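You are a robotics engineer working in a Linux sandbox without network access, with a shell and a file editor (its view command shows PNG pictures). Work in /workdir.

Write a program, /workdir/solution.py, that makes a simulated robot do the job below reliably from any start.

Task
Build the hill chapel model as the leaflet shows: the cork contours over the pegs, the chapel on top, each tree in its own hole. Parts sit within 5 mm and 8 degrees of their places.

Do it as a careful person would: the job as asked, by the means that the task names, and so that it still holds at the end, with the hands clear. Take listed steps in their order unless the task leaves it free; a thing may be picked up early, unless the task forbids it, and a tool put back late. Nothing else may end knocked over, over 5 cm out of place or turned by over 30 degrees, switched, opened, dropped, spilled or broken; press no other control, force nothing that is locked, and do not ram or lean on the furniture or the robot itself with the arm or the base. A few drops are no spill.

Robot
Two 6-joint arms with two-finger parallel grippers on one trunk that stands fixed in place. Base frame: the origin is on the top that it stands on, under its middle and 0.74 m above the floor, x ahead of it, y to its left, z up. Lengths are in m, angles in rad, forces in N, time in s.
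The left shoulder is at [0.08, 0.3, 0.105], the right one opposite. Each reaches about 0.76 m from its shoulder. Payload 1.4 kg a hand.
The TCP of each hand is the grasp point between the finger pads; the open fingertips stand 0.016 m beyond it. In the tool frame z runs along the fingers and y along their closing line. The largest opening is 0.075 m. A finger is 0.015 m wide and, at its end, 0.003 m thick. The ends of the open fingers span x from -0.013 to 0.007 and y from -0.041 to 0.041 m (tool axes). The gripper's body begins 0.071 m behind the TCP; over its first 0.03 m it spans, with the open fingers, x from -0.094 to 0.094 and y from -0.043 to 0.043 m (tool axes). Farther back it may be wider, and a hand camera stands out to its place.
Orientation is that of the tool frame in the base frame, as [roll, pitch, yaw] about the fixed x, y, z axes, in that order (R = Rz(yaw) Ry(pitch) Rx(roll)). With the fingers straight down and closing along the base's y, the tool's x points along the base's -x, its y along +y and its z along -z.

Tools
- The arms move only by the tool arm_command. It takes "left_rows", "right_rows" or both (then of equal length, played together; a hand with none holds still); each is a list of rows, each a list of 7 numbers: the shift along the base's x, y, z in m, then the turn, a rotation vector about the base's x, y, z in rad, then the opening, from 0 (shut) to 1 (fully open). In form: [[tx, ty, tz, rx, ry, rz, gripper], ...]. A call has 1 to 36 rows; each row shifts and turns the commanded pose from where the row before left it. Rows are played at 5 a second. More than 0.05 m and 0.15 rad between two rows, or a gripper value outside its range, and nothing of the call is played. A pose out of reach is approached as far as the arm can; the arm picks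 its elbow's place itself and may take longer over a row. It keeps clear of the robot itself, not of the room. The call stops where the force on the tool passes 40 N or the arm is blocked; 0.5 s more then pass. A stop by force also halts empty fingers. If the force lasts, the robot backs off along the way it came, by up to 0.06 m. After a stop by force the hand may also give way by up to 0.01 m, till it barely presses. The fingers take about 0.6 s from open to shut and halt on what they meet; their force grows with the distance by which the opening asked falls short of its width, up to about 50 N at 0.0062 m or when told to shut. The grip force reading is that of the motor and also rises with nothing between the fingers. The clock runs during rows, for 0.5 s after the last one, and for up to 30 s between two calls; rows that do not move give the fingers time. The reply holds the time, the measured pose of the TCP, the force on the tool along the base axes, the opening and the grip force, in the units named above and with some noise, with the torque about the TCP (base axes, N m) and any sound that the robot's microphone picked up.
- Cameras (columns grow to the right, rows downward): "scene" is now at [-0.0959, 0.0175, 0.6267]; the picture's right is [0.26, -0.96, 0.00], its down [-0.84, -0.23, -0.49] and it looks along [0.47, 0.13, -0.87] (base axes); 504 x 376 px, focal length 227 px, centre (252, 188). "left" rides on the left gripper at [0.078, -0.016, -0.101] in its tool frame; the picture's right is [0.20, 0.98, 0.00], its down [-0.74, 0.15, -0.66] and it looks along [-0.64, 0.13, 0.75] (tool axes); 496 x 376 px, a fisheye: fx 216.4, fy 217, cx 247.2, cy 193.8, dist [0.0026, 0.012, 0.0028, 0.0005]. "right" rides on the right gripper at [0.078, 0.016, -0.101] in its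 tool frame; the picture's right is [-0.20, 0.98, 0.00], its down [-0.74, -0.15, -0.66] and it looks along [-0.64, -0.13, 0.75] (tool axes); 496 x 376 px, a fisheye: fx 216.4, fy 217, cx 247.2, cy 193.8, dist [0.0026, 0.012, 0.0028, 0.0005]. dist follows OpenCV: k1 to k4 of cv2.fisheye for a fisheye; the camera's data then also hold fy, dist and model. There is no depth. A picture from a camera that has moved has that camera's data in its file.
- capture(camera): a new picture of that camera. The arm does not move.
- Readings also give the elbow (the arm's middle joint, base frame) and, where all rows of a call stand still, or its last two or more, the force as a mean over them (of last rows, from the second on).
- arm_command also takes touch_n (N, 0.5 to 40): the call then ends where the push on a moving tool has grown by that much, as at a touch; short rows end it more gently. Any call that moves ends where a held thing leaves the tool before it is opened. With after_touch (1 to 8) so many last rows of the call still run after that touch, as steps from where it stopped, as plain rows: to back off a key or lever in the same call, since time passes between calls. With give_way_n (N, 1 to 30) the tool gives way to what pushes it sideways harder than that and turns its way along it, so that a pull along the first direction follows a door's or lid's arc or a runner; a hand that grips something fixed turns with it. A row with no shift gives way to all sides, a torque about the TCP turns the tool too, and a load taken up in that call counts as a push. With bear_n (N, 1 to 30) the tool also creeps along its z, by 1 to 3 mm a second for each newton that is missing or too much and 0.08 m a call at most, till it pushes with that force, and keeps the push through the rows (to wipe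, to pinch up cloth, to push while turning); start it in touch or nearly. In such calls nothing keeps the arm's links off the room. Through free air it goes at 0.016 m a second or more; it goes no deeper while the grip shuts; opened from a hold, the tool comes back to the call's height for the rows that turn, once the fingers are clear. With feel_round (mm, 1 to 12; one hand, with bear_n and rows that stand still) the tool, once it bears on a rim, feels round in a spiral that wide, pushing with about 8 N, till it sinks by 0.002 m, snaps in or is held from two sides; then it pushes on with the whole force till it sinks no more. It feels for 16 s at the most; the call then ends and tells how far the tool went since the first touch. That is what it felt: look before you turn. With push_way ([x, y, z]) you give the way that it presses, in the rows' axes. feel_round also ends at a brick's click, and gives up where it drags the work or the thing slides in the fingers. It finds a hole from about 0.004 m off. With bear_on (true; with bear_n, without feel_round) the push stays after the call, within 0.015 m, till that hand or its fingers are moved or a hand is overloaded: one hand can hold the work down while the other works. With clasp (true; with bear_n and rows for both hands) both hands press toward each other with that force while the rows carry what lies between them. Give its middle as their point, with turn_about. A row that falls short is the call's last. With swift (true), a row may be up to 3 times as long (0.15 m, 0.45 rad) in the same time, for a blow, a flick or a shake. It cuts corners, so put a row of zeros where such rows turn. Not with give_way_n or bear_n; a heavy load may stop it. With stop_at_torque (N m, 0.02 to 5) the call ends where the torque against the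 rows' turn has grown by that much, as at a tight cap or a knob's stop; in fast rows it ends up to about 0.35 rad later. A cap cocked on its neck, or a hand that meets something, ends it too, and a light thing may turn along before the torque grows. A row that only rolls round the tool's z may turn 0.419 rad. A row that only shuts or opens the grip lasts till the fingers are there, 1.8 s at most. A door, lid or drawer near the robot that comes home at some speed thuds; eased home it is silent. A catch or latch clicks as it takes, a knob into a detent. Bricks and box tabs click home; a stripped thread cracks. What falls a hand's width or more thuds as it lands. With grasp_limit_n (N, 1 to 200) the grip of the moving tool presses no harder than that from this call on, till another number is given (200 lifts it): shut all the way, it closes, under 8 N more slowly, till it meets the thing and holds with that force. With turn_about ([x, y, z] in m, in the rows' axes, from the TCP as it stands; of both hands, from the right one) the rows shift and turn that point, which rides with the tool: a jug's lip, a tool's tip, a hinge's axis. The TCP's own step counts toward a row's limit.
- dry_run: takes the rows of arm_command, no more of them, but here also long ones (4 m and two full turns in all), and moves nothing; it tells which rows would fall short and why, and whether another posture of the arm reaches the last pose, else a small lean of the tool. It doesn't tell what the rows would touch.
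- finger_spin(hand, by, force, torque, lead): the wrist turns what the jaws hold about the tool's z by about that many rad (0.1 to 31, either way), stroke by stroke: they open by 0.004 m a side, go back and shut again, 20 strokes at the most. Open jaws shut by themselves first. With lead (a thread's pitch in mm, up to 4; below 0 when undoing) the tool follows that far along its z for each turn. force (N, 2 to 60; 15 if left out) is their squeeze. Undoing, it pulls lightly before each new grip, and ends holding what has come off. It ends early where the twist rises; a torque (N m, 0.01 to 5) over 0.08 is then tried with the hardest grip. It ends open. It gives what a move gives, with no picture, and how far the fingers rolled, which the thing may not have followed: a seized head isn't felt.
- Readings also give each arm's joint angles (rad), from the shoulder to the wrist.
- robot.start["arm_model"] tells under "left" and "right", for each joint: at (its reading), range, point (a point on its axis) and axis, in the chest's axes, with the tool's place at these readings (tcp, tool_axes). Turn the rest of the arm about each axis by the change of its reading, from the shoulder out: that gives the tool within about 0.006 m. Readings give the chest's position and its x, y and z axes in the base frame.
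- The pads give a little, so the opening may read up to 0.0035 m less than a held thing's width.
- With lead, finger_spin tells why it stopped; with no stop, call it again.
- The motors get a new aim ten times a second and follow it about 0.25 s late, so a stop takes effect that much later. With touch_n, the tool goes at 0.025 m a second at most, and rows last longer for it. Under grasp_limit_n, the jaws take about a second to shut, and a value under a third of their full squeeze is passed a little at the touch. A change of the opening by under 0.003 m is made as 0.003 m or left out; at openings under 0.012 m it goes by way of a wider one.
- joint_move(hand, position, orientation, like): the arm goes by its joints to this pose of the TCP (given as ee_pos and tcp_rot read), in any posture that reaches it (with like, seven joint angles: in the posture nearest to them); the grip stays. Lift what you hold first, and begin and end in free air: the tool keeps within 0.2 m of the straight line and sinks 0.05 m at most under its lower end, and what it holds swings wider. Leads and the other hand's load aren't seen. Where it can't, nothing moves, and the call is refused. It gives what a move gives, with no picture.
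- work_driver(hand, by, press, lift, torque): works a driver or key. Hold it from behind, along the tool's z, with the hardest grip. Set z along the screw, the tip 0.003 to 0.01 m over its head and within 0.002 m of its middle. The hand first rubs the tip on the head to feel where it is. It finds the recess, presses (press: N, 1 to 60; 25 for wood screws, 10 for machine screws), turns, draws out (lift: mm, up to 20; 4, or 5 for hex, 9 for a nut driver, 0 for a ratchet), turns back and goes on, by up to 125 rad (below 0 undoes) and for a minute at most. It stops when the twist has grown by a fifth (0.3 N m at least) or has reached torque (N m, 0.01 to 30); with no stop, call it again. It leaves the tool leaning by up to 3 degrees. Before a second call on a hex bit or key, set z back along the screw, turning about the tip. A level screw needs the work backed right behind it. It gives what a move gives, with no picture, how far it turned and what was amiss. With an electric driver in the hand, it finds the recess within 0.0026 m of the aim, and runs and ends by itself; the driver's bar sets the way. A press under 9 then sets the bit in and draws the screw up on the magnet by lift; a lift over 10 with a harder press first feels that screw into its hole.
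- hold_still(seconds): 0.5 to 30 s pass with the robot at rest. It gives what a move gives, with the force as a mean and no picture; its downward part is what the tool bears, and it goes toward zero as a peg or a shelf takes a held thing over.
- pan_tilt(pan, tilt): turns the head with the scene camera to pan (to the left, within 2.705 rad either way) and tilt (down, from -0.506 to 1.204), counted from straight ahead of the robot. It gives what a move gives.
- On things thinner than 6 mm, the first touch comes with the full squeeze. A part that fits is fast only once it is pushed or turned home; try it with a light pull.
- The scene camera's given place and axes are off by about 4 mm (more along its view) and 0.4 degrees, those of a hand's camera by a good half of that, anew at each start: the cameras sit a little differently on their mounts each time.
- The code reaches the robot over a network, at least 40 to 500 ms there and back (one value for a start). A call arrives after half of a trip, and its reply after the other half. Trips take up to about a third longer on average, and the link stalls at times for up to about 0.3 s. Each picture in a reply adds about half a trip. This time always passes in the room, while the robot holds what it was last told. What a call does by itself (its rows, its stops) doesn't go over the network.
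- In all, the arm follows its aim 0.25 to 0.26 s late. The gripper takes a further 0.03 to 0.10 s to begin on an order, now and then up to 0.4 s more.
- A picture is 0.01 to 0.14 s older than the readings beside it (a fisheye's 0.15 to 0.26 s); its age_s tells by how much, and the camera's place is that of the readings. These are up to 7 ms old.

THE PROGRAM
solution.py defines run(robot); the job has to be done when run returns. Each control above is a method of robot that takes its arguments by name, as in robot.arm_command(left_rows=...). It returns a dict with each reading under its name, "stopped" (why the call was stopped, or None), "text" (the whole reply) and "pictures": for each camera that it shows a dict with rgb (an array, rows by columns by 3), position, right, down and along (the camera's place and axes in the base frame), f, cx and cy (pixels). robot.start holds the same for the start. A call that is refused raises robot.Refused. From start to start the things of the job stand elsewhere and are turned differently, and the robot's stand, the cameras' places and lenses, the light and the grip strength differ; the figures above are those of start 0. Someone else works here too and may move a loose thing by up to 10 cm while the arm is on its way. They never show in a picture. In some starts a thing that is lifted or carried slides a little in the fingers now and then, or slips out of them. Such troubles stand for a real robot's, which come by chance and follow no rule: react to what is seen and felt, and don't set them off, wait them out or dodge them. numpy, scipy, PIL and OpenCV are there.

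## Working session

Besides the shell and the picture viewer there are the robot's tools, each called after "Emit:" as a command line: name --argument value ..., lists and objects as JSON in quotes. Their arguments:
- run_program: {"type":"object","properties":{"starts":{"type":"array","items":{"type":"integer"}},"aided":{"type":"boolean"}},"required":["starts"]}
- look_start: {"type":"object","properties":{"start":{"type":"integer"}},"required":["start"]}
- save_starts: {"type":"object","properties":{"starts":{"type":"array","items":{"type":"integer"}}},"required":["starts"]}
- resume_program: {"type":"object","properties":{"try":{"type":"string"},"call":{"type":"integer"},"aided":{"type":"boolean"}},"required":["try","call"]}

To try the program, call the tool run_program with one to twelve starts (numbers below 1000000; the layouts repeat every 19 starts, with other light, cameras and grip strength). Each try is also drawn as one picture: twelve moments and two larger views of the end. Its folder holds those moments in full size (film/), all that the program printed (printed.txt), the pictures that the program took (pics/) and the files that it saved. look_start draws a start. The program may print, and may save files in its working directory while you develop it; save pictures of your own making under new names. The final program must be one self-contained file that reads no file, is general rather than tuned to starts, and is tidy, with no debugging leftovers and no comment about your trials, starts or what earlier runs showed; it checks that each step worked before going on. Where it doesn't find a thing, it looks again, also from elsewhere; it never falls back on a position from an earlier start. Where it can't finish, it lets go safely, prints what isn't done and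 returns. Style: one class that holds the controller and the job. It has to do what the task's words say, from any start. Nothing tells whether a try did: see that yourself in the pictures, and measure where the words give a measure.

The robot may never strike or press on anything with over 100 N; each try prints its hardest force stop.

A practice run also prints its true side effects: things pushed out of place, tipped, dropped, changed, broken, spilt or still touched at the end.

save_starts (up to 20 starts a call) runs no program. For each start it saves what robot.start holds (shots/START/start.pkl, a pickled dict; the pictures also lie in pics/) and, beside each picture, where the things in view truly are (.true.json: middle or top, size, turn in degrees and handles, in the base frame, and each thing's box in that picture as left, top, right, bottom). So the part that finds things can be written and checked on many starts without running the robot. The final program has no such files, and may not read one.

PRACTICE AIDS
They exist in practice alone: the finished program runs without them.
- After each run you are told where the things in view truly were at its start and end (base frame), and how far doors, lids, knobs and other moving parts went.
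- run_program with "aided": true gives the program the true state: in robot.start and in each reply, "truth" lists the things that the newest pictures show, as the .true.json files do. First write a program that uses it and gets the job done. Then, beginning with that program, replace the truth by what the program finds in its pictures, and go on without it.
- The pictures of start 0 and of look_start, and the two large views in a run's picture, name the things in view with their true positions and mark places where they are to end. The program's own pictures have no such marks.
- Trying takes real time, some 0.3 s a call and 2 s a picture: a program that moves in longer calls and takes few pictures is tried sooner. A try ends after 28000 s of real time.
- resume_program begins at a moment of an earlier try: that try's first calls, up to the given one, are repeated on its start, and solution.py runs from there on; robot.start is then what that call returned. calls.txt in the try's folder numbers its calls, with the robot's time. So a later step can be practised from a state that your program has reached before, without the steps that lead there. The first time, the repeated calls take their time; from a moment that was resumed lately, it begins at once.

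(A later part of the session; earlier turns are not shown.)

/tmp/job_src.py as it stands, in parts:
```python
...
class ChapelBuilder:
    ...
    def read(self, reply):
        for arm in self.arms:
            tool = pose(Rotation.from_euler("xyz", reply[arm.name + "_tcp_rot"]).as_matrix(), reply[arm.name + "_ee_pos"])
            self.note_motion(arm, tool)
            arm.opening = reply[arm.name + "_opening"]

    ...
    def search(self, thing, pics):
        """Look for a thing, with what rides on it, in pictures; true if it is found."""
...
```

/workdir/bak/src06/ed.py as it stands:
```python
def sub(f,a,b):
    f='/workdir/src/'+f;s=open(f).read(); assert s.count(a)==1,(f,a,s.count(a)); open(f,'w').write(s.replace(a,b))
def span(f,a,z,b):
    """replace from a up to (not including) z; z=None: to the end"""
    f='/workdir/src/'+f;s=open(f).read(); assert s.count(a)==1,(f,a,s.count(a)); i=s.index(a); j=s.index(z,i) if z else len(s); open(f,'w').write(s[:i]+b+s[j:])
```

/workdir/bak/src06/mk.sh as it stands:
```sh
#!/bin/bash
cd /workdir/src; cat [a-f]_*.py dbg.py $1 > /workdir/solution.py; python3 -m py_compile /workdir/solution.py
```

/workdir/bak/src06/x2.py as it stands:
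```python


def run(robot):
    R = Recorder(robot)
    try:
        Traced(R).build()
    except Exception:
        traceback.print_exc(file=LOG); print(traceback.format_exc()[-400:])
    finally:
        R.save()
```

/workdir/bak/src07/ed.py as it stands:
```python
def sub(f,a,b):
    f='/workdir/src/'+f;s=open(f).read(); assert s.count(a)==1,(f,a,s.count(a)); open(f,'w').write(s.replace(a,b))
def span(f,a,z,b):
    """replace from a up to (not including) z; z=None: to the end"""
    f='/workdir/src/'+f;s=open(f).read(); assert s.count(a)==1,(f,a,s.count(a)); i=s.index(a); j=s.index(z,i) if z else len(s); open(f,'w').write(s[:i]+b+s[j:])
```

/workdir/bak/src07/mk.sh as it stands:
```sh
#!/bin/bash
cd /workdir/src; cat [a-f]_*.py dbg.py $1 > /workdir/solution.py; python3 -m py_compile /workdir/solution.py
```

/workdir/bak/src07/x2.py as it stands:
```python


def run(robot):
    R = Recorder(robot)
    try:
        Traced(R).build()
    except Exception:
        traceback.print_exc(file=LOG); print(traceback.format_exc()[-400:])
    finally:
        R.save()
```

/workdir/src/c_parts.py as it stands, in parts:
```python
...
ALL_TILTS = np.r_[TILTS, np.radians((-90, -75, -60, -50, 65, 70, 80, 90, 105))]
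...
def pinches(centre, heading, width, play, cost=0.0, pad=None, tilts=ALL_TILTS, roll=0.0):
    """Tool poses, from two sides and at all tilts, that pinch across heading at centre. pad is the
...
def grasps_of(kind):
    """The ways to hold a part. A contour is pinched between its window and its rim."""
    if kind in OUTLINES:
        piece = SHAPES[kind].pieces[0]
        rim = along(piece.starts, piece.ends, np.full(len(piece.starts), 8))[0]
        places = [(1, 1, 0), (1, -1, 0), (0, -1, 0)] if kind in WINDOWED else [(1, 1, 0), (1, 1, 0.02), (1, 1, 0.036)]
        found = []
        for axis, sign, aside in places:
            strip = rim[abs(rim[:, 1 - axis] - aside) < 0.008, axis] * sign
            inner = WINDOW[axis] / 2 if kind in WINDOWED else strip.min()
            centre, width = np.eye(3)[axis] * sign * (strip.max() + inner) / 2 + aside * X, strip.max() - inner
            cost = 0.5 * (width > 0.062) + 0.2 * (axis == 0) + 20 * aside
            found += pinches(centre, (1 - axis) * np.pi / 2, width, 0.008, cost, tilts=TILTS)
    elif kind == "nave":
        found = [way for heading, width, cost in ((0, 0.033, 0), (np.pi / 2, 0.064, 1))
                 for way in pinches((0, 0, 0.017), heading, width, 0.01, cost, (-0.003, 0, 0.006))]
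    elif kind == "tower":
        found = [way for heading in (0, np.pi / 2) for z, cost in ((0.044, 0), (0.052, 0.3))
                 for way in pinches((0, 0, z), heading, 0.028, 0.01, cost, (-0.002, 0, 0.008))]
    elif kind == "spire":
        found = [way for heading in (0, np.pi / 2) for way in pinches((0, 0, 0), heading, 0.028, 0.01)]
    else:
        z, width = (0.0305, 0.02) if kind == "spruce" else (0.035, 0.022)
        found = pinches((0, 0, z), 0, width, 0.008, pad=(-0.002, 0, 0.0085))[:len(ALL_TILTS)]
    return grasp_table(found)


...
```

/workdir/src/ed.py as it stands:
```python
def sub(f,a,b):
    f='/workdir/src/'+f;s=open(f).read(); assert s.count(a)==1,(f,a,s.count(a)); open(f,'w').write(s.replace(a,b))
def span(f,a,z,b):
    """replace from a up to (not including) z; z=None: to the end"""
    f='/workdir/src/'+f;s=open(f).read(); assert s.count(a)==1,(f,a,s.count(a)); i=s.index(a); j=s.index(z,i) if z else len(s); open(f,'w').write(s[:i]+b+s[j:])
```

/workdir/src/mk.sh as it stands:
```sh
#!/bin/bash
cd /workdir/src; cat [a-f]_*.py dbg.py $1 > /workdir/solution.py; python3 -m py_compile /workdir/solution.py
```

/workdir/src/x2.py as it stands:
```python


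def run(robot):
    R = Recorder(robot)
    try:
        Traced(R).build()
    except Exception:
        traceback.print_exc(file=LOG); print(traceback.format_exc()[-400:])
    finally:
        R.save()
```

View /workdir/v/c43.png

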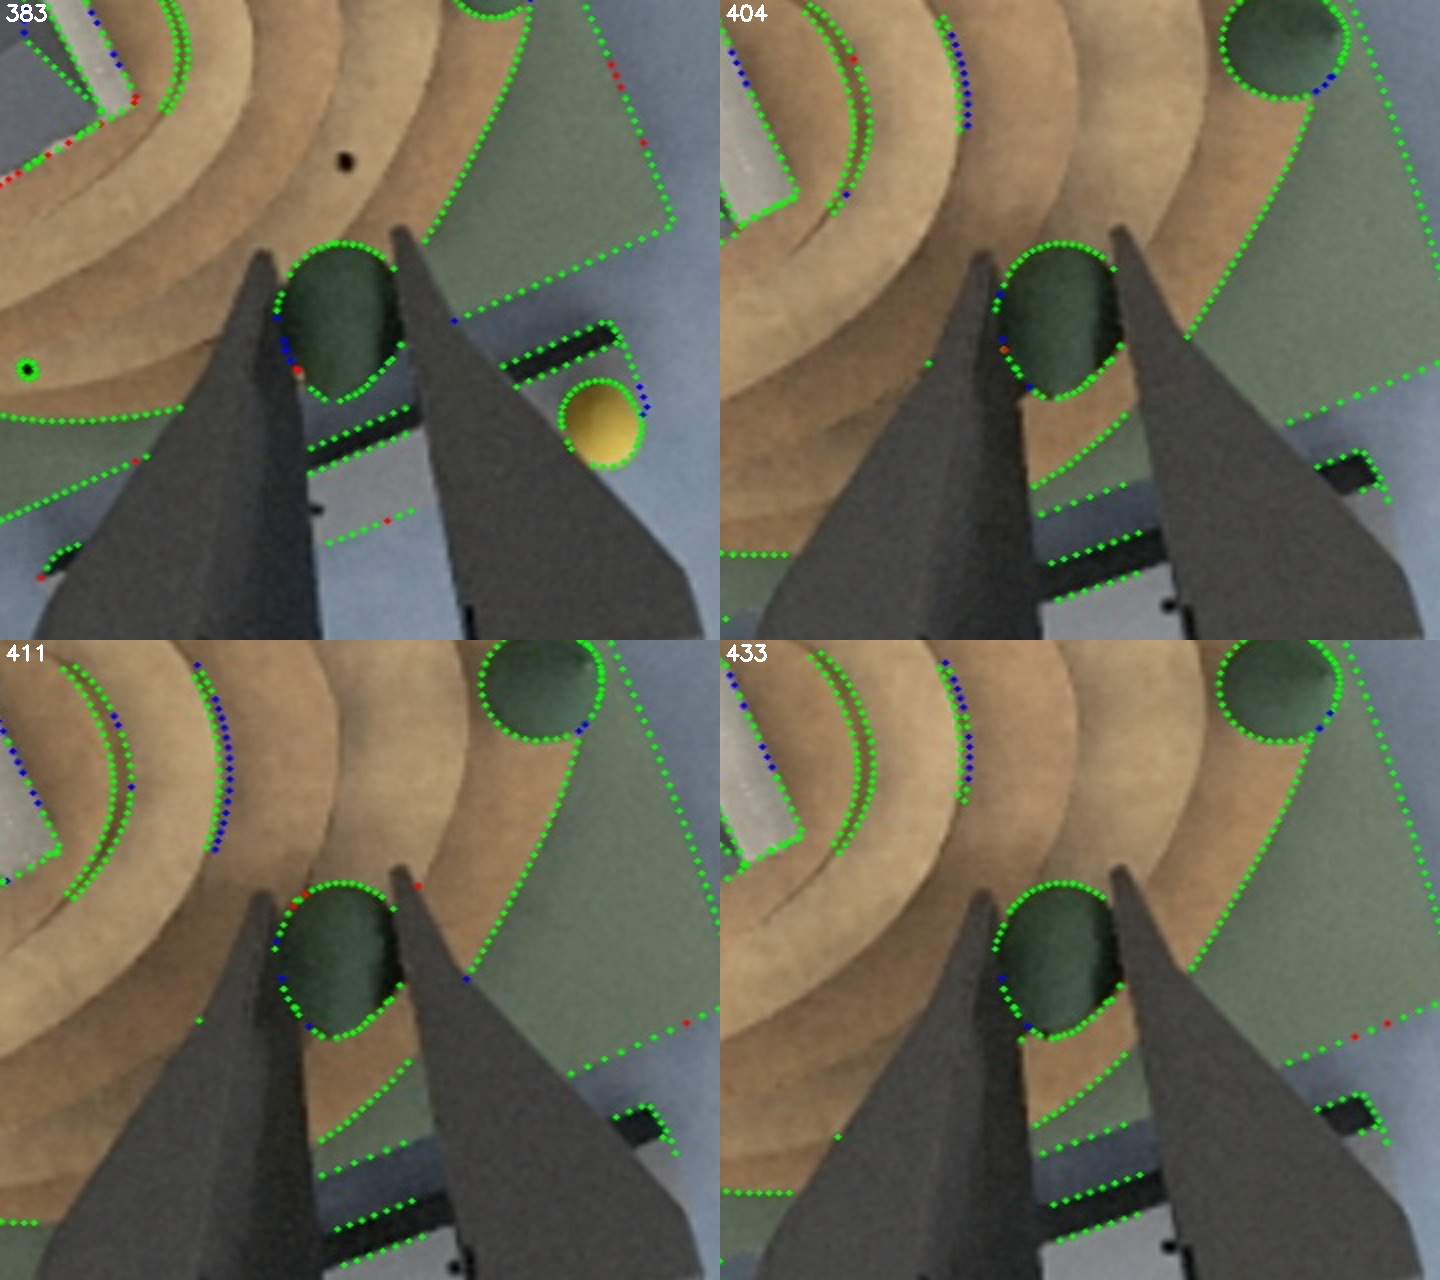

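```bash
cd /workdir/src; export OMP_NUM_THREADS=1; cat > /tmp/e.py <<'E'
from ed import *
sub('c_parts.py','''        found = pinches((0, 0, z), 0, width, 0.008, pad=(-0.002, 0, 0.0085))[:len(ALL_TILTS)]
''','''        # With the hand leaning back, the crown hides the trunk from the camera.
        found = [pinches((0, 0, z), 0, width, 0.008, 2 * (tilt < 0), (-0.002, 0, 0.0085), [tilt])[0] for tilt in ALL_TILTS]
''')
E
PYTHONPATH=. python3 /tmp/e.py; awk '$1>=92 && $1<=116' ../runs/023_start109/log.txt | cut -c1-170;  awk '$1>=31 && $1<=42' ../runs/023_start110/log.txt | cut -c1-170; awk '$1>=132 && $1<=152' ../runs/023_start100/log.txt | cut -c1-170
```

```text
 92   186     glide 1.2 -2.1 0.6 0.1 -0.5 -0.5 F [-4. -3. -3.] open 66.6
 93   186     look 0.91 large 155/186 | upd 2.1 -0.6 4.2 0.1 0.2 0.1 | off -0.4 -0.3 0.8 0.0 0.1 -0.1
 93   186 mount medium medium at (0.000, 0.000)
 93   186   plan medium left at [-36.2   6.7  18.1] z [-0.  -0.6 -0.8] hard 1.1 spot None
 93   186   approach left medium
 94   192     travel right True [  0.5 -17.2  64.2  85.9   0.    0. ] err [ -0.5   2.2   5.5 -10.1   0.4   1.1]
 95   198     travel left True [-79.8  17.4 101.3  21.5  -5.5   5.5] err [ 2.1 -2.4  6.4 -5.4  9.3  1.7]
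 96   198     look 0.93 medium 299/299 | upd -8.5 0.9 -4.0 0.1 -1.3 0.0
 96   198   reach_in left medium
 97   200     glide 1.1 0.3 0.2 -0.2 -0.2 0.5 F [ 0. -1.  2.] open 61.1
 98   200     look 0.93 medium 314/315 | upd -0.7 -0.6 0.2 0.0 -0.2 -0.0
 98   200     settle 1.3 0.9 -0.3 0.1 -0.2 0.6 => 1.3 0.9 -0.3 0.1 -0.2 0.6 n 0 F 0
 99   201     SOUND left hand out of reach, approached as far as the arm can: row 1 (row 1: the arm would meet the robot's body; short by 0.006 m and 0.0 rad)
 99   201     glide 1.4 0.4 5.8 0.1 -0.2 0.5 F [1. 0. 2.] open 61.1
 99   201   reach_in -> False
101   205   glide -3.9 -1.2 1.1 -0.4 -0.1 -0.5 F [-0.  1. -2.] open 61.1
102   205   look 0.93 medium 309/313 | upd -2.7 -0.1 -0.2 -0.0 -0.4 0.1
102   205   plan medium left at [-36.2   5.2  18.9] z [-0.  -0.5 -0.9] hard 1.3 spot None
102   205   approach left medium
103   208     travel left True [-80.5  24.9  84.5  38.8  -4.    6.1] err [ 1.5 -2.5  4.2 -3.9  1.8 -1.5]
104   208     look 0.92 medium 311/314 | upd -0.1 -0.6 1.0 0.1 -0.0 0.0
104   208   reach_in left medium
105   210     SOUND left hand out of reach, approached as far as the arm can: row 5 (row 5: the arm would meet the robot's body; short by 0.009 m and 0.0 rad)
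105   210     glide 1.0 1.5 9.3 -0.5 -0.3 0.2 F [1. 0. 2.] open 61.1
105   210   reach_in -> False
107   213   glide -3.7 -0.1 -1.3 0.5 0.3 -0.4 F [-1. -0. -3.] open 61.1
108   213   look 0.93 medium 285/286 | upd -0.8 -0.5 -0.1 0.0 -0.2 0.1
108   213   plan medium left at [-36.2   7.5  17.6] z [-0.  -0.7 -0.7] hard 2.2 spot None
108   213   approach left medium
109   217     travel left True [-79.2  12.5 108.9  11.8  -6.9   5.1] err [-1.8  1.3 -6.9 14.6 -2.2  0.7]
110   217     look 0.93 medium 293/295 | upd -0.5 -0.1 0.1 -0.0 -0.1 0.1
110   217   reach_in left medium
111   220     glide 2.8 0.9 -0.6 0.3 -0.1 0.2 F [ 0. -0.  2.] open 61.1
112   220     look 0.93 baseboard 33/57 medium 299/300 | upd -0.6 0.0 -0.1 -0.0 -0.1 -0.0
113   221     settle 2.3 1.5 -1.1 0.4 -0.0 0.2 => -0.2 -0.0 -0.1 -0.0 0.4 -0.9 n 1 F [-0.  1. -1.]
114   223     glide 1.5 0.3 0.3 -0.0 -0.2 0.3 F [0. 1. 5.] open 61.1
115   224     settle 1.6 0.3 0.3 -0.0 -0.2 0.3 => 0.9 0.3 0.6 -0.0 -0.0 0.1 n 1 F [ 0.  3. -1.]
115   224   pinch left medium
 31    72     look 0.94 largest 207/217 | upd -0.8 -0.2 0.6 0.3 -0.1 0.1 | off -0.0 -0.0 0.1 -0.1 -0.1 0.2
 31    72 mount large large at (0.000, 0.000)
 31    72   plan large left at [-38.8   2.5  19. ] z [-0.  -0.3 -1. ] hard 1.0 spot None
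 31    72   approach left large
 32    80     travel left True [-85.7  -8.5 120.2  59.2  11.9 -60.6] err [-4.  -4.8 -0.7 -9.4  3.6 -8. ]
 33    80     look 0.93 large 350/367 | upd -0.7 0.9 -0.2 -0.2 -0.2 0.2
 33    80   reach_in left large
 34    82     glide -0.8 0.3 0.1 -0.3 0.0 0.0 F [-1. -1.  2.] open 66.7
 35    82     look 0.94 large 387/390 | upd -0.2 0.2 -0.3 -0.1 -0.1 0.0
 35    82     settle -1.1 -0.0 0.1 -0.4 0.0 0.2 => -1.1 -0.0 0.1 -0.4 0.0 0.2 n 0 F 0
 36    84     SOUND left hand out of reach, approached as far as the arm can: row 1 (row 1: the arm would meet the robot's body; short by 0.009 m and 0.0 rad)
 36    84     glide -1.1 1.0 6.9 0.0 -0.0 -0.2 F [-0.  3.  1.] open 66.7
 36    84   reach_in -> False
 38    87   glide 1.5 -0.4 2.1 -0.2 0.0 0.2 F [ 1.  0. -2.] open 66.7
 39    87   look 0.93 large 340/364 | upd -0.8 -0.4 -0.8 0.0 -0.2 0.0
 39    87   plan large left at [-38.8   2.4  18.5] z [-0.  -0.1 -1. ] hard 1.7 spot None
 39    87   approach left large
 40    90     travel left True [-79.3  -2.7 115.4  63.1   3.1 -54.7] err [ 0.3 -3.2 -5.9  6.5  0.8 -3.2]
 41    90     look 0.88 large 306/351 | upd 0.1 0.1 0.0 -0.0 0.0 0.1
 41    90   reach_in left large
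 42    93     glide 1.3 -0.3 1.6 -0.1 0.2 0.2 F [-1.  0.  2.] open 66.7
132   271     glide 2.1 -1.9 3.0 -0.0 -0.8 -0.4 F [ 0. -1. -2.] open 48.8
133   271     look 0.73 large 59/121 medium 48/108 small 112/162 | upd 3.8 0.2 8.0 0.5 0.2 0.3 | off -0.4 0.6 1.5 -0.1 0.4 -0.3
133   271 mount smallest smallest at (0.000, 0.000)
133   271   plan smallest right at [-7.5 -0.3 17.6] z [ 0.7  0.  -0.7] hard 1.7 spot None
133   271   approach right smallest
134   276     travel left True [ -0.4 -17.2  64.2  85.9   0.    0. ] err [ -4.7   7.6  -7.9 -12.1  -6.2   2.4]
135   280     travel right True [ 23.5 -16.7 137.   20.3  23.7 -26. ] err [ 3.1  7.2 -1.8 -5.7 -1.6  5.3]
136   280     look 0.91 smallest 176/179 | upd 17.5 0.6 6.6 -1.6 4.6 2.0
136   280   reach_in right smallest
137   283     glide -2.5 -1.4 -2.0 -0.1 0.6 -0.2 F [ 0. -1.  2.] open 69.9
138   283     look 0.89 smallest 169/170 | upd -3.4 -1.2 -0.7 0.0 -0.3 0.2
140   287     settle -3.7 -2.3 -4.2 -0.4 0.6 -0.0 => -1.3 -1.5 -2.7 0.1 -0.0 -0.4 n 2 F [-0. -1. -1.]
141   289     glide -1.0 0.0 0.1 0.4 -0.1 0.1 F [-0. -0.  1.] open 69.9
141   289     settle -1.0 0.1 0.2 0.4 -0.1 0.1 => -1.0 0.1 0.2 0.4 -0.1 0.1 n 0 F [-0. -0.  1.]
141   289   pinch right smallest
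143   293   glide 0.9 -0.6 -0.7 -0.1 -0.2 -0.2 F [-1.  2. -3.] open 52.7
143   293   put right smallest at (0.000, 0.000)
143   293     carry right
143   293     carry -> None
143   293   put -> False
143   293   put right smallest at (0.000, 0.000)
143   293     carry right
143   293     carry -> None
143   293   put -> False
143   293   set_aside right smallest at (0.000, 0.000)
143   293     put right smallest at (0.000, 0.000)
143   293       carry right
144   298         travel right True [ 58.2   4.7 118.5  26.6 -30.2  35.4] err [ 1.7 -5.1  0.5  9.4  5.2  1.8]
145   298         look 0.88 smallest 157/159 | upd 0.3 -0.4 0.3 0.4 0.3 0.3
145   298       lower right
146   301         glide -2.0 -1.6 -3.1 -0.2 0.4 0.1 F [-0. -1.  0.] open 52.7
147   301         look 0.87 smallest 157/158 | upd -0.1 0.0 0.2 -0.0 0.0 -0.2
149   305         settle -0.3 -0.5 2.6 -0.1 0.3 0.3 => -0.6 -0.9 -1.2 -0.4 0.3 0.5 n 2 F [-1.  0. -1.]
150   306         settle -0.6 -0.9 1.8 -0.4 0.3 0.5 => 0.7 1.1 1.4 0.0 0.0 0.3 n 1 F [-1. -1.  2.]
152   310       glide 4.2 0.5 1.7 0.2 -0.3 -0.2 F [ 0. -2. -2.] open 61.6
152   310   set_aside -> None
152   310   plan smallest left at [-4.3 -0.3 19. ] z [ 0.4  0.  -0.9] hard 0.8 spot None
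152   310   approach left smallest
```

```bash
cd /workdir/src; export OMP_NUM_THREADS=1; ls ../runs | sed 's/_start.*//' | uniq -c | tr '\n' ' '; echo; cat > t59.py <<'E'
import sys,re,glob,numpy as np
N={}
for f in sorted(glob.glob('/workdir/runs/0*/log.txt')):
    k=0;name=None;looks=0;txt=open(f).read()
    for l in txt.split('\n'):
        m=re.search(r' pinch (left|right) (\w+)',l)
        if m: k+=1;name=m[2];looks=0;t0=l.split()[1];N[name]=N.get(name,0)+1
        if 'left the tool' in l and 'DROP' not in txt: print('SLIP',f.split('/')[-2],'lift',k,name,'t',t0,l.split()[1])
        if name and ' look ' in l and 'upd' in l:
            looks+=1;u=np.array([float(x) for x in l.split('upd')[1].split()[:6]])
            if looks<=3 and int(f.split('/')[-2][:3])>=14 and 'DROP' not in txt and (abs(u[:3]).max()>(2.8 if name!='spruce' else 5) or abs(u[3:]).max()>(4 if name!='spruce' else 7)): print('  slide',f.split('/')[-2],'lift',k,name,'look',looks,u)
        if name and (' pinch -> ' in l or ' glide ' in l and looks>1 and 'open' in l and False): name=None
        if ' mount ' in l or ' plan ' in l or ' put -> ' in l: name=None
print(N)
E
python3 t59.py | grep -v "look 3"
```

```text
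      1 002       1 003       1 004       1 005       1 006       3 007       1 008       1 009       3 010       1 011       1 012       3 013      12 014       1 015      12 016       2 017      12 018       4 019       3 020      12 021      12 022      12 023 Traceback (most recent call last):
  File "/workdir/src/t59.py", line 8, in <module>
    if 'left the tool' in l and 'DROP' not in txt: print('SLIP',f.split('/')[-2],'lift',k,name,'t',t0,l.split()[1])
                                                                                                   ^^
NameError: name 't0' is not defined
```

```bash
cd /workdir/src; export OMP_NUM_THREADS=1; sed -i 's/k=0;name=None;looks=0;/k=0;name=t0=None;looks=0;/' t59.py; python3 t59.py | grep -v "look 3"
```

```text
SLIP 013_start2 lift 0 None t None 99
SLIP 014_start8 lift 0 None t None 266
  slide 016_start42 lift 8 nave look 1 [ 1.6  0.4 -2.9  0.3  0.9  0.5]
  slide 016_start42 lift 10 tower look 1 [ 2.6 -0.2  3.8  0.2 -3.3 -0.1]
  slide 016_start45 lift 10 birch look 1 [-3.2  1.4  1.2 -0.9  1.1  0.9]
  slide 016_start53 lift 7 nave look 1 [ 2.4  0.4 -3.2  0.5  1.   0.9]
SLIP 017_start0 lift 0 None t None 209
SLIP 017_start6 lift 0 None t None 228
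  slide 018_start59 lift 8 tower look 1 [ 1.   0.6 -3.  -1.   0.1  0.8]
  slide 018_start59 lift 8 tower look 2 [ 1.5 -0.5  3.8  1.5 -2.3  0.3]
  slide 018_start62 lift 9 spire look 1 [-4.1  0.5  0.5 -0.5 -0.   1.1]
  slide 018_start65 lift 17 birch look 1 [ 2.7  0.3 -1.3  0.2  4.7 -0.3]
SLIP 018_start66 lift 1 largest t 43 46
SLIP 018_start66 lift 3 large t 96 100
  slide 018_start68 lift 5 small look 1 [ 2.7  0.8  3.  -2.3  6.6  1.6]
  slide 018_start68 lift 16 birch look 1 [-3.4 -0.4  1.5  0.5 -6.  -0.3]
  slide 018_start70 lift 7 tower look 1 [ 2.8 -0.4 -3.9 -0.7  1.5 -0.7]
  slide 018_start70 lift 8 spire look 1 [ 3.9  0.4 -2.8 -0.4 -1.6  0.2]
  slide 022_start90 lift 13 birch look 1 [-2.9 -0.5  2.   0.3 -5.1 -0.3]
  slide 022_start93 lift 2 large look 1 [ 2.9 -0.2 -0.9  0.1  0.2 -0.7]
SLIP 022_start97 lift 2 large t 82 86
  slide 023_start103 lift 15 birch look 1 [ 2.8  0.1 -0.8  0.1  5.1 -0.2]
{'small': 83, 'spire': 60, 'largest': 66, 'large': 76, 'medium': 61, 'smallest': 90, 'nave': 62, 'tower': 61, 'spruce': 141, 'birch': 146}
```

```bash
cd /workdir/src; ./mk.sh x2.py; cp *.py ../bak/src07/
```

```text
(no output)
```

Emit:
run_program --starts '[99,112,113,114,115,116,117,118,119,120,121,122]' --aided true

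```text
start 99: the program ran to its end; ended at 737 s after 412 calls; force stops 0; side effects: none; picture: runs/024_start99/film.png
truly, at the start (base frame, m): hill model baseboard middle [0.395, 0.273, 0.046], turned 57.0 degrees; largest cork contour middle [0.576, 0.527, 0.005], turned 31.0 degrees; large cork contour middle [0.182, 0.118, 0.005], turned 40.0 degrees; medium cork contour middle [0.257, -0.02, 0.005], turned 39.0 degrees; small cork contour middle [0.72, 0.343, 0.005], turned 52.0 degrees; smallest cork contour middle [0.339, -0.113, 0.005], turned 43.0 degrees; model chapel nave middle [0.469, 0.041, 0.022], turned 20.0 degrees; model chapel tower middle [0.554, 0.135, 0.033], turned 42.0 degrees; model chapel spire middle [0.65, 0.173, 0.025], turned 45.0 degrees; model spruce middle [0.418, 0.086, 0.036], turned 45.0 degrees; model spruce middle [0.484, 0.152, 0.036], turned 45.0 degrees; model spruce middle [0.518, 0.185, 0.036], turned 45.0 degrees; model birch middle [0.451, 0.119, 0.029], turned 45.0 degrees; model birch middle [0.551, 0.219, 0.029], turned 45.0 degrees; hill chapel leaflet middle [0.351, 0.636, 0.133], turned 39.0 degrees
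truly, at the end (base frame, m): hill model baseboard middle [0.395, 0.273, 0.046], turned 57.0 degrees; largest cork contour middle [0.4, 0.275, 0.035], turned 57.0 degrees; large cork contour middle [0.389, 0.271, 0.045], turned 57.0 degrees; medium cork contour middle [0.379, 0.267, 0.055], turned 57.0 degrees; small cork contour middle [0.372, 0.263, 0.065], turned 57.0 degrees; smallest cork contour middle [0.366, 0.262, 0.075], turned 57.0 degrees; model chapel nave middle [0.373, 0.272, 0.102], turned 57.0 degrees; model chapel tower middle [0.347, 0.233, 0.113], turned 57.0 degrees; model chapel spire middle [0.347, 0.233, 0.163], turned 57.0 degrees; model spruce middle [0.449, 0.298, 0.072], turned 87.0 degrees; model spruce middle [0.41, 0.352, 0.072], turned 69.0 degrees; model spruce middle [0.455, 0.354, 0.062], turned 57.0 degrees; model birch middle [0.401, 0.202, 0.065], turned 41.0 degrees; model birch middle [0.456, 0.246, 0.055], turned 72.0 degrees; hill chapel leaflet middle [0.351, 0.636, 0.133], turned 39.0 degrees
The model is built.
wall 1388 sim 736 cpu 116 calls 412

start 112: the program ran to its end; ended at 728 s after 365 calls; force stops 0; side effects: none; picture: runs/024_start112/film.png
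truly, at the start (base frame, m): hill model baseboard middle [0.396, 0.266, 0.046], turned 59.0 degrees; largest cork contour middle [0.564, 0.509, 0.005], turned 31.0 degrees; large cork contour middle [0.129, 0.116, 0.005], turned 14.0 degrees; medium cork contour middle [0.286, -0.004, 0.005], turned 47.0 degrees; small cork contour middle [0.662, 0.263, 0.005], turned 61.0 degrees; smallest cork contour middle [0.369, -0.078, 0.005], turned 44.0 degrees; model chapel nave middle [0.437, 0.02, 0.022], turned 44.0 degrees; model chapel tower middle [0.561, 0.112, 0.033], turned 17.0 degrees; model chapel spire middle [0.615, 0.149, 0.025], turned 59.0 degrees; model spruce middle [0.418, 0.086, 0.036], turned 45.0 degrees; model spruce middle [0.484, 0.152, 0.036], turned 45.0 degrees; model spruce middle [0.518, 0.185, 0.036], turned 45.0 degrees; model birch middle [0.451, 0.119, 0.029], turned 45.0 degrees; model birch middle [0.551, 0.219, 0.029], turned 45.0 degrees; hill chapel leaflet middle [0.283, 0.638, 0.133], turned 32.0 degrees
truly, at the end (base frame, m): hill model baseboard middle [0.396, 0.266, 0.046], turned 59.0 degrees; largest cork contour middle [0.401, 0.268, 0.035], turned 59.0 degrees; large cork contour middle [0.39, 0.264, 0.045], turned 59.0 degrees; medium cork contour middle [0.38, 0.259, 0.055], turned 59.0 degrees; small cork contour middle [0.373, 0.255, 0.065], turned 59.0 degrees; smallest cork contour middle [0.368, 0.254, 0.075], turned 59.0 degrees; model chapel nave middle [0.374, 0.266, 0.102], turned 59.0 degrees; model chapel tower middle [0.35, 0.224, 0.113], turned 59.0 degrees; model chapel spire middle [0.35, 0.224, 0.163], turned 59.0 degrees; model spruce middle [0.451, 0.294, 0.072], turned 89.0 degrees; model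 spruce middle [0.408, 0.346, 0.072], turned -3.0 degrees; model spruce middle [0.455, 0.349, 0.062], turned 59.0 degrees; model birch middle [0.404, 0.196, 0.065], turned 44.0 degrees; model birch middle [0.46, 0.241, 0.055], turned 74.0 degrees; hill chapel leaflet middle [0.283, 0.638, 0.133], turned 32.0 degrees
The model is built.
wall 1334 sim 728 cpu 117 calls 365

start 113: the program ran to its end; ended at 676 s after 385 calls; force stops 0; side effects: none; picture: runs/024_start113/film.png
truly, at the start (base frame, m): hill model baseboard middle [0.403, 0.266, 0.046], turned 54.0 degrees; largest cork contour middle [0.542, 0.547, 0.005], turned 39.0 degrees; large cork contour middle [0.128, 0.141, 0.005], turned 26.0 degrees; medium cork contour middle [0.266, -0.005, 0.005], turned 44.0 degrees; small cork contour middle [0.667, 0.367, 0.005], turned 73.0 degrees; smallest cork contour middle [0.302, -0.107, 0.005], turned 44.0 degrees; model chapel nave middle [0.47, 0.028, 0.022], turned 30.0 degrees; model chapel tower middle [0.583, 0.245, 0.033], turned 38.0 degrees; model chapel spire middle [0.607, 0.15, 0.025], turned 30.0 degrees; model spruce middle [0.418, 0.086, 0.036], turned 45.0 degrees; model spruce middle [0.484, 0.152, 0.036], turned 45.0 degrees; model spruce middle [0.518, 0.185, 0.036], turned 45.0 degrees; model birch middle [0.451, 0.119, 0.029], turned 45.0 degrees; model birch middle [0.551, 0.219, 0.029], turned 45.0 degrees; hill chapel leaflet middle [0.345, 0.643, 0.133], turned 45.0 degrees
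truly, at the end (base frame, m): hill model baseboard middle [0.403, 0.266, 0.046], turned 54.0 degrees; largest cork contour middle [0.408, 0.268, 0.035], turned 54.0 degrees; large cork contour middle [0.397, 0.264, 0.045], turned 54.0 degrees; medium cork contour middle [0.387, 0.261, 0.055], turned 54.0 degrees; small cork contour middle [0.379, 0.258, 0.065], turned 54.0 degrees; smallest cork contour middle [0.373, 0.256, 0.075], turned 54.0 degrees; model chapel nave middle [0.381, 0.267, 0.102], turned 54.0 degrees; model chapel tower middle [0.353, 0.229, 0.113], turned 54.0 degrees; model chapel spire middle [0.353, 0.229, 0.163], turned 54.0 degrees; model spruce middle [0.459, 0.288, 0.072], turned 84.0 degrees; model spruce middle [0.422, 0.345, 0.072], turned 54.0 degrees; model spruce middle [0.468, 0.344, 0.062], turned 54.0 degrees; model birch middle [0.405, 0.196, 0.065], turned 38.0 degrees; model birch middle [0.464, 0.236, 0.055], turned 69.0 degrees; hill chapel leaflet middle [0.345, 0.643, 0.133], turned 45.0 degrees
The model is built.
wall 1319 sim 676 cpu 114 calls 385

start 114: the program ran to its end; ended at 627 s after 326 calls; force stops 0; side effects: none; picture: runs/024_start114/film.png
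truly, at the start (base frame, m): hill model baseboard middle [0.408, 0.264, 0.046], turned 41.0 degrees; largest cork contour middle [0.561, 0.481, 0.005], turned 46.0 degrees; large cork contour middle [0.155, 0.138, 0.005], turned 42.0 degrees; medium cork contour middle [0.255, -0.006, 0.005], turned 34.0 degrees; small cork contour middle [0.644, 0.345, 0.005], turned 53.0 degrees; smallest cork contour middle [0.308, -0.129, 0.005], turned 34.0 degrees; model chapel nave middle [0.481, 0.061, 0.022], turned 44.0 degrees; model chapel tower middle [0.572, 0.124, 0.033], turned 53.0 degrees; model chapel spire middle [0.632, 0.188, 0.025], turned 21.0 degrees; model spruce middle [0.418, 0.086, 0.036], turned 45.0 degrees; model spruce middle [0.484, 0.152, 0.036], turned 45.0 degrees; model birch middle [0.451, 0.119, 0.029], turned 45.0 degrees; model birch middle [0.551, 0.219, 0.029], turned 45.0 degrees; hill chapel leaflet middle [0.293, 0.569, 0.133], turned 31.0 degrees
truly, at the end (base frame, m): hill model baseboard middle [0.408, 0.264, 0.046], turned 41.0 degrees; largest cork contour middle [0.413, 0.265, 0.035], turned 41.0 degrees; large cork contour middle [0.402, 0.264, 0.045], turned 41.0 degrees; medium cork contour middle [0.39, 0.262, 0.055], turned 41.0 degrees; small cork contour middle [0.383, 0.262, 0.065], turned 41.0 degrees; smallest cork contour middle [0.377, 0.261, 0.075], turned 41.0 degrees; model chapel nave middle [0.387, 0.27, 0.102], turned 41.0 degrees; model chapel tower middle [0.351, 0.239, 0.113], turned 41.0 degrees; model chapel spire middle [0.351, 0.239, 0.163], turned 41.0 degrees; model spruce middle [0.488, 0.326, 0.062], turned 117.0 degrees; model spruce middle [0.467, 0.273, 0.072], turned 25.0 degrees; model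 spruce middle [0.445, 0.336, 0.072], turned 115.0 degrees; model birch middle [0.393, 0.194, 0.065], turned 25.0 degrees; model birch middle [0.46, 0.222, 0.055], turned 57.0 degrees; hill chapel leaflet middle [0.293, 0.569, 0.133], turned 31.0 degrees
The model is built.
wall 1167 sim 627 cpu 96 calls 326

start 115: the program ran to its end; ended at 1153 s after 509 calls; force stops 2, the hardest at 40 N; side effects: none; picture: runs/024_start115/film.png
truly, at the start (base frame, m): hill model baseboard middle [0.474, -0.081, 0.046], turned 3.0 degrees; largest cork contour middle [0.762, -0.079, 0.005], turned -5.0 degrees; large cork contour middle [0.216, -0.03, 0.005], turned -13.0 degrees; medium cork contour middle [0.193, -0.202, 0.005], turned 1.0 degrees; small cork contour middle [0.743, -0.236, 0.005], turned 3.0 degrees; smallest cork contour middle [0.233, -0.311, 0.005], turned 2.0 degrees; model chapel nave middle [0.352, -0.302, 0.022], turned 7.0 degrees; model chapel tower middle [0.433, -0.306, 0.033], turned -5.0 degrees; model chapel spire middle [0.611, -0.229, 0.025], turned 1.0 degrees; model spruce middle [0.356, -0.235, 0.036], turned 0.0 degrees; model spruce middle [0.45, -0.235, 0.036], turned 0.0 degrees; model spruce middle [0.497, -0.235, 0.036], turned 0.0 degrees; model birch middle [0.403, -0.235, 0.029], turned 0.0 degrees; model birch middle [0.544, -0.235, 0.029], turned 0.0 degrees; hill chapel leaflet middle [0.557, 0.231, 0.133], turned -20.0 degrees; masking tape middle [-0.11, 0.31, 0.013], turned 0.0 degrees
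truly, at the end (base frame, m): hill model baseboard middle [0.474, -0.081, 0.046], turned 3.0 degrees; largest cork contour middle [0.479, -0.084, 0.035], turned 3.0 degrees; large cork contour middle [0.469, -0.077, 0.045], turned 4.0 degrees; medium cork contour middle [0.46, -0.072, 0.055], turned 4.0 degrees; small cork contour middle [0.453, -0.068, 0.065], turned 3.0 degrees; smallest cork contour middle [0.448, -0.065, 0.075], turned 3.0 degrees; model chapel nave middle [0.461, -0.064, 0.102], turned 3.0 degrees; model chapel tower middle [0.413, -0.066, 0.113], turned 4.0 degrees; model chapel spire middle [0.413, -0.067, 0.163], turned 4.0 degrees; model spruce middle [0.547, -0.045, 0.072], turned 15.0 degrees; model spruce middle [0.45, -0.235, 0.036], turned 0.0 degrees; model spruce middle [0.338, 0.044, 0.01], turned -111.0 degrees; model birch middle [0.403, -0.235, 0.029], turned 0.0 degrees; model birch middle [0.544, -0.235, 0.029], turned 0.0 degrees; hill chapel leaflet middle [0.557, 0.231, 0.133], turned -20.0 degrees
Not done: spruce at (0.139, -0.025), birch at (0.049, -0.086), spruce at (0.088, -0.050), birch at (-0.018, -0.061)
wall 2005 sim 1152 cpu 399 calls 509

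start 116: the program ran to its end; ended at 636 s after 351 calls; force stops 0; side effects: none; picture: runs/024_start116/film.png
truly, at the start (base frame, m): hill model baseboard middle [0.376, 0.259, 0.046], turned 55.0 degrees; largest cork contour middle [0.578, 0.471, 0.005], turned 54.0 degrees; large cork contour middle [0.119, 0.108, 0.005], turned 44.0 degrees; medium cork contour middle [0.252, 0.035, 0.005], turned 35.0 degrees; small cork contour middle [0.686, 0.317, 0.005], turned 76.0 degrees; smallest cork contour middle [0.391, -0.031, 0.005], turned 57.0 degrees; model chapel nave middle [0.505, 0.045, 0.022], turned 43.0 degrees; model chapel tower middle [0.552, 0.128, 0.033], turned 37.0 degrees; model chapel spire middle [0.63, 0.186, 0.025], turned 67.0 degrees; model spruce middle [0.418, 0.086, 0.036], turned 45.0 degrees; model spruce middle [0.484, 0.152, 0.036], turned 45.0 degrees; model spruce middle [0.518, 0.185, 0.036], turned 45.0 degrees; model birch middle [0.451, 0.119, 0.029], turned 45.0 degrees; hill chapel leaflet middle [0.274, 0.599, 0.133], turned 22.0 degrees
truly, at the end (base frame, m): hill model baseboard middle [0.376, 0.259, 0.046], turned 55.0 degrees; largest cork contour middle [0.381, 0.26, 0.035], turned 55.0 degrees; large cork contour middle [0.37, 0.257, 0.045], turned 55.0 degrees; medium cork contour middle [0.36, 0.252, 0.055], turned 55.0 degrees; small cork contour middle [0.352, 0.25, 0.065], turned 55.0 degrees; smallest cork contour middle [0.347, 0.248, 0.075], turned 55.0 degrees; model chapel nave middle [0.355, 0.259, 0.102], turned 55.0 degrees; model chapel tower middle [0.327, 0.22, 0.113], turned 55.0 degrees; model chapel spire middle [0.327, 0.22, 0.163], turned 55.0 degrees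; model spruce middle [0.431, 0.282, 0.072], turned 85.0 degrees; model spruce middle [0.394, 0.337, 0.072], turned 69.0 degrees; model spruce middle [0.439, 0.338, 0.062], turned 100.0 degrees; model birch middle [0.379, 0.188, 0.065], turned 40.0 degrees; model birch middle [0.438, 0.229, 0.055], turned 100.0 degrees; hill chapel leaflet middle [0.274, 0.599, 0.133], turned 22.0 degrees
The model is built.
wall 1218 sim 636 cpu 103 calls 351

start 117: the program ran to its end; ended at 729 s after 380 calls; force stops 0; side effects: none; picture: runs/024_start117/film.png
truly, at the start (base frame, m): hill model baseboard middle [0.413, 0.263, 0.046], turned 51.0 degrees; largest cork contour middle [0.613, 0.492, 0.005], turned 40.0 degrees; large cork contour middle [0.147, 0.134, 0.005], turned 77.0 degrees; medium cork contour middle [0.234, -0.048, 0.005], turned 48.0 degrees; small cork contour middle [0.666, 0.265, 0.005], turned 35.0 degrees; smallest cork contour middle [0.33, -0.121, 0.005], turned 45.0 degrees; model chapel nave middle [0.449, 0.021, 0.022], turned 36.0 degrees; model chapel tower middle [0.503, 0.065, 0.033], turned 37.0 degrees; model chapel spire middle [0.587, 0.143, 0.025], turned 55.0 degrees; model spruce middle [0.418, 0.086, 0.036], turned 45.0 degrees; model spruce middle [0.484, 0.152, 0.036], turned 45.0 degrees; model spruce middle [0.518, 0.185, 0.036], turned 45.0 degrees; model birch middle [0.451, 0.119, 0.029], turned 45.0 degrees; model birch middle [0.551, 0.219, 0.029], turned 45.0 degrees; hill chapel leaflet middle [0.384, 0.622, 0.133], turned 34.0 degrees
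truly, at the end (base frame, m): hill model baseboard middle [0.413, 0.263, 0.046], turned 51.0 degrees; largest cork contour middle [0.419, 0.264, 0.035], turned 51.0 degrees; large cork contour middle [0.407, 0.261, 0.045], turned 51.0 degrees; medium cork contour middle [0.397, 0.258, 0.055], turned 51.0 degrees; small cork contour middle [0.389, 0.256, 0.065], turned 51.0 degrees; smallest cork contour middle [0.383, 0.254, 0.075], turned 51.0 degrees; model chapel nave middle [0.392, 0.265, 0.102], turned 51.0 degrees; model chapel tower middle [0.361, 0.227, 0.113], turned 51.0 degrees; model chapel spire middle [0.361, 0.227, 0.163], turned 51.0 degrees; model spruce middle [0.437, 0.34, 0.072], turned 82.0 degrees; model spruce middle [0.482, 0.336, 0.062], turned 66.0 degrees; model spruce middle [0.47, 0.28, 0.072], turned 21.0 degrees; model birch middle [0.412, 0.192, 0.065], turned 36.0 degrees; model birch middle [0.472, 0.228, 0.055], turned 66.0 degrees; hill chapel leaflet middle [0.384, 0.622, 0.133], turned 34.0 degrees
The model is built.
wall 1325 sim 729 cpu 120 calls 380

start 118: the program ran to its end; ended at 706 s after 390 calls; force stops 0; side effects: none; picture: runs/024_start118/film.png
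truly, at the start (base frame, m): hill model baseboard middle [0.395, 0.273, 0.046], turned 57.0 degrees; largest cork contour middle [0.576, 0.527, 0.005], turned 31.0 degrees; large cork contour middle [0.182, 0.118, 0.005], turned 40.0 degrees; medium cork contour middle [0.257, -0.02, 0.005], turned 39.0 degrees; small cork contour middle [0.72, 0.343, 0.005], turned 52.0 degrees; smallest cork contour middle [0.339, -0.113, 0.005], turned 43.0 degrees; model chapel nave middle [0.469, 0.041, 0.022], turned 20.0 degrees; model chapel tower middle [0.554, 0.135, 0.033], turned 42.0 degrees; model chapel spire middle [0.65, 0.173, 0.025], turned 45.0 degrees; model spruce middle [0.418, 0.086, 0.036], turned 45.0 degrees; model spruce middle [0.484, 0.152, 0.036], turned 45.0 degrees; model spruce middle [0.518, 0.185, 0.036], turned 45.0 degrees; model birch middle [0.451, 0.119, 0.029], turned 45.0 degrees; model birch middle [0.551, 0.219, 0.029], turned 45.0 degrees; hill chapel leaflet middle [0.351, 0.636, 0.133], turned 39.0 degrees
truly, at the end (base frame, m): hill model baseboard middle [0.395, 0.273, 0.046], turned 57.0 degrees; largest cork contour middle [0.4, 0.274, 0.035], turned 57.0 degrees; large cork contour middle [0.389, 0.27, 0.045], turned 57.0 degrees; medium cork contour middle [0.379, 0.266, 0.055], turned 57.0 degrees; small cork contour middle [0.371, 0.263, 0.065], turned 57.0 degrees; smallest cork contour middle [0.366, 0.261, 0.075], turned 57.0 degrees; model chapel nave middle [0.373, 0.272, 0.102], turned 57.0 degrees; model chapel tower middle [0.347, 0.232, 0.113], turned 57.0 degrees; model chapel spire middle [0.347, 0.232, 0.163], turned 56.0 degrees; model spruce middle [0.449, 0.297, 0.072], turned 87.0 degrees; model spruce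 middle [0.41, 0.352, 0.072], turned -4.0 degrees; model spruce middle [0.455, 0.354, 0.062], turned 57.0 degrees; model birch middle [0.4, 0.201, 0.065], turned 42.0 degrees; model birch middle [0.458, 0.245, 0.055], turned 71.0 degrees; hill chapel leaflet middle [0.351, 0.636, 0.133], turned 39.0 degrees
The model is built.
wall 1298 sim 706 cpu 108 calls 390

start 119: the program ran to its end; ended at 682 s after 353 calls; force stops 0; side effects: none; picture: runs/024_start119/film.png
truly, at the start (base frame, m): hill model baseboard middle [0.405, 0.243, 0.046], turned 43.0 degrees; largest cork contour middle [0.581, 0.496, 0.005], turned 38.0 degrees; large cork contour middle [0.133, 0.119, 0.005], turned 43.0 degrees; medium cork contour middle [0.25, 0.005, 0.005], turned 51.0 degrees; small cork contour middle [0.714, 0.374, 0.005], turned 71.0 degrees; smallest cork contour middle [0.336, -0.096, 0.005], turned 58.0 degrees; model chapel nave middle [0.441, -0.015, 0.022], turned 54.0 degrees; model chapel tower middle [0.646, 0.201, 0.033], turned 38.0 degrees; model chapel spire middle [0.542, 0.145, 0.025], turned 81.0 degrees; model spruce middle [0.418, 0.086, 0.036], turned 45.0 degrees; model spruce middle [0.484, 0.152, 0.036], turned 45.0 degrees; model spruce middle [0.518, 0.185, 0.036], turned 45.0 degrees; model birch middle [0.451, 0.119, 0.029], turned 45.0 degrees; model birch middle [0.551, 0.219, 0.029], turned 45.0 degrees; hill chapel leaflet middle [0.353, 0.589, 0.133], turned 43.0 degrees
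truly, at the end (base frame, m): hill model baseboard middle [0.405, 0.243, 0.046], turned 43.0 degrees; largest cork contour middle [0.41, 0.243, 0.035], turned 43.0 degrees; large cork contour middle [0.399, 0.242, 0.045], turned 43.0 degrees; medium cork contour middle [0.388, 0.24, 0.055], turned 43.0 degrees; small cork contour middle [0.38, 0.239, 0.065], turned 43.0 degrees; smallest cork contour middle [0.374, 0.239, 0.075], turned 44.0 degrees; model chapel nave middle [0.384, 0.248, 0.102], turned 44.0 degrees; model chapel tower middle [0.349, 0.215, 0.113], turned 44.0 degrees; model chapel spire middle [0.349, 0.216, 0.163], turned 44.0 degrees; model spruce middle [0.483, 0.307, 0.062], turned 73.0 degrees; model spruce middle [0.438, 0.316, 0.072], turned 104.0 degrees; model spruce middle [0.464, 0.254, 0.072], turned -2.0 degrees; model birch middle [0.394, 0.173, 0.065], turned 27.0 degrees; model birch middle [0.459, 0.201, 0.055], turned 44.0 degrees; hill chapel leaflet middle [0.353, 0.589, 0.133], turned 43.0 degrees
The model is built.
wall 1230 sim 682 cpu 103 calls 353

start 120: the program ran to its end; ended at 683 s after 370 calls; force stops 0; side effects: none; picture: runs/024_start120/film.png
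truly, at the start (base frame, m): hill model baseboard middle [0.373, 0.251, 0.046], turned 48.0 degrees; largest cork contour middle [0.606, 0.522, 0.005], turned 69.0 degrees; large cork contour middle [0.134, 0.128, 0.005], turned 34.0 degrees; medium cork contour middle [0.252, -0.009, 0.005], turned 49.0 degrees; small cork contour middle [0.704, 0.318, 0.005], turned 57.0 degrees; smallest cork contour middle [0.32, -0.131, 0.005], turned 43.0 degrees; model chapel nave middle [0.509, 0.05, 0.022], turned 28.0 degrees; model chapel tower middle [0.545, 0.118, 0.033], turned 26.0 degrees; model chapel spire middle [0.615, 0.229, 0.025], turned 39.0 degrees; model spruce middle [0.418, 0.086, 0.036], turned 45.0 degrees; model spruce middle [0.484, 0.152, 0.036], turned 45.0 degrees; model spruce middle [0.518, 0.185, 0.036], turned 45.0 degrees; model birch middle [0.451, 0.119, 0.029], turned 45.0 degrees; model birch middle [0.551, 0.219, 0.029], turned 45.0 degrees; hill chapel leaflet middle [0.234, 0.587, 0.133], turned 31.0 degrees
truly, at the end (base frame, m): hill model baseboard middle [0.373, 0.251, 0.046], turned 48.0 degrees; largest cork contour middle [0.379, 0.252, 0.035], turned 48.0 degrees; large cork contour middle [0.367, 0.25, 0.045], turned 49.0 degrees; medium cork contour middle [0.357, 0.247, 0.055], turned 49.0 degrees; small cork contour middle [0.349, 0.245, 0.065], turned 49.0 degrees; smallest cork contour middle [0.343, 0.243, 0.075], turned 48.0 degrees; model chapel nave middle [0.352, 0.254, 0.102], turned 49.0 degrees; model chapel tower middle [0.32, 0.218, 0.113], turned 48.0 degrees; model chapel spire middle [0.32, 0.218, 0.163], turned 48.0 degrees; model spruce middle [0.4, 0.327, 0.072], turned 154.0 degrees; model spruce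 middle [0.446, 0.322, 0.062], turned 62.0 degrees; model spruce middle [0.431, 0.268, 0.072], turned 33.0 degrees; model birch middle [0.368, 0.181, 0.065], turned 33.0 degrees; model birch middle [0.431, 0.214, 0.055], turned 63.0 degrees; hill chapel leaflet middle [0.234, 0.587, 0.133], turned 31.0 degrees
The model is built.
wall 1295 sim 683 cpu 102 calls 370

start 121: the program ran to its end; ended at 693 s after 332 calls; force stops 0; side effects: none; picture: runs/024_start121/film.png
truly, at the start (base frame, m): hill model baseboard middle [0.405, 0.256, 0.046], turned 43.0 degrees; largest cork contour middle [0.601, 0.522, 0.005], turned 34.0 degrees; large cork contour middle [0.182, 0.104, 0.005], turned 50.0 degrees; medium cork contour middle [0.262, -0.022, 0.005], turned 41.0 degrees; small cork contour middle [0.674, 0.309, 0.005], turned 73.0 degrees; smallest cork contour middle [0.377, -0.07, 0.005], turned 39.0 degrees; model chapel nave middle [0.472, 0.03, 0.022], turned 27.0 degrees; model chapel tower middle [0.562, 0.135, 0.033], turned 61.0 degrees; model chapel spire middle [0.619, 0.15, 0.025], turned 26.0 degrees; model spruce middle [0.418, 0.086, 0.036], turned 45.0 degrees; model spruce middle [0.484, 0.152, 0.036], turned 45.0 degrees; model spruce middle [0.518, 0.185, 0.036], turned 45.0 degrees; model birch middle [0.451, 0.119, 0.029], turned 45.0 degrees; model birch middle [0.551, 0.219, 0.029], turned 45.0 degrees; hill chapel leaflet middle [0.344, 0.65, 0.133], turned 26.0 degrees
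truly, at the end (base frame, m): hill model baseboard middle [0.405, 0.256, 0.046], turned 43.0 degrees; largest cork contour middle [0.411, 0.257, 0.035], turned 43.0 degrees; large cork contour middle [0.399, 0.255, 0.045], turned 43.0 degrees; medium cork contour middle [0.388, 0.254, 0.055], turned 44.0 degrees; small cork contour middle [0.38, 0.252, 0.065], turned 44.0 degrees; smallest cork contour middle [0.375, 0.252, 0.075], turned 43.0 degrees; model chapel nave middle [0.384, 0.262, 0.102], turned 43.0 degrees; model chapel tower middle [0.349, 0.229, 0.113], turned 43.0 degrees; model chapel spire middle [0.349, 0.229, 0.163], turned 43.0 degrees; model spruce middle [0.483, 0.32, 0.062], turned 119.0 degrees; model spruce middle [0.439, 0.329, 0.072], turned 119.0 degrees; model spruce middle [0.464, 0.267, 0.072], turned 13.0 degrees; model birch middle [0.394, 0.186, 0.065], turned 43.0 degrees; model birch middle [0.46, 0.215, 0.055], turned 58.0 degrees
The model is built.
wall 1249 sim 692 cpu 97 calls 332

start 122: the program ran to its end; ended at 669 s after 388 calls; force stops 0; side effects: none; picture: runs/024_start122/film.png
truly, at the start (base frame, m): hill model baseboard middle [0.395, 0.254, 0.046], turned 38.0 degrees; largest cork contour middle [0.576, 0.465, 0.005], turned 45.0 degrees; large cork contour middle [0.159, 0.128, 0.005], turned 52.0 degrees; medium cork contour middle [0.253, 0.006, 0.005], turned 48.0 degrees; small cork contour middle [0.681, 0.306, 0.005], turned 52.0 degrees; smallest cork contour middle [0.334, -0.082, 0.005], turned 39.0 degrees; model chapel nave middle [0.431, -0.015, 0.022], turned 82.0 degrees; model chapel tower middle [0.466, 0.056, 0.033], turned 71.0 degrees; model chapel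 spire middle [0.582, 0.12, 0.025], turned 69.0 degrees; model spruce middle [0.418, 0.086, 0.036], turned 45.0 degrees; model spruce middle [0.484, 0.152, 0.036], turned 45.0 degrees; model spruce middle [0.518, 0.185, 0.036], turned 45.0 degrees; model birch middle [0.451, 0.119, 0.029], turned 45.0 degrees; model birch middle [0.551, 0.219, 0.029], turned 45.0 degrees; hill chapel leaflet middle [0.395, 0.643, 0.133], turned 31.0 degrees
truly, at the end (base frame, m): hill model baseboard middle [0.395, 0.254, 0.046], turned 38.0 degrees; largest cork contour middle [0.401, 0.254, 0.035], turned 38.0 degrees; large cork contour middle [0.389, 0.253, 0.045], turned 38.0 degrees; medium cork contour middle [0.378, 0.252, 0.055], turned 38.0 degrees; small cork contour middle [0.369, 0.252, 0.065], turned 38.0 degrees; smallest cork contour middle [0.364, 0.252, 0.075], turned 38.0 degrees; model chapel nave middle [0.374, 0.261, 0.102], turned 38.0 degrees; model chapel tower middle [0.337, 0.231, 0.113], turned 38.0 degrees; model chapel spire middle [0.337, 0.231, 0.163], turned 38.0 degrees; model spruce middle [0.479, 0.311, 0.062], turned 114.0 degrees; model spruce middle [0.435, 0.324, 0.072], turned 113.0 degrees; model spruce middle [0.455, 0.259, 0.072], turned -36.0 degrees; model birch middle [0.378, 0.185, 0.065], turned 23.0 degrees; model birch middle [0.445, 0.209, 0.055], turned 53.0 degrees
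The model is built.
wall 1247 sim 669 cpu 108 calls 388
```

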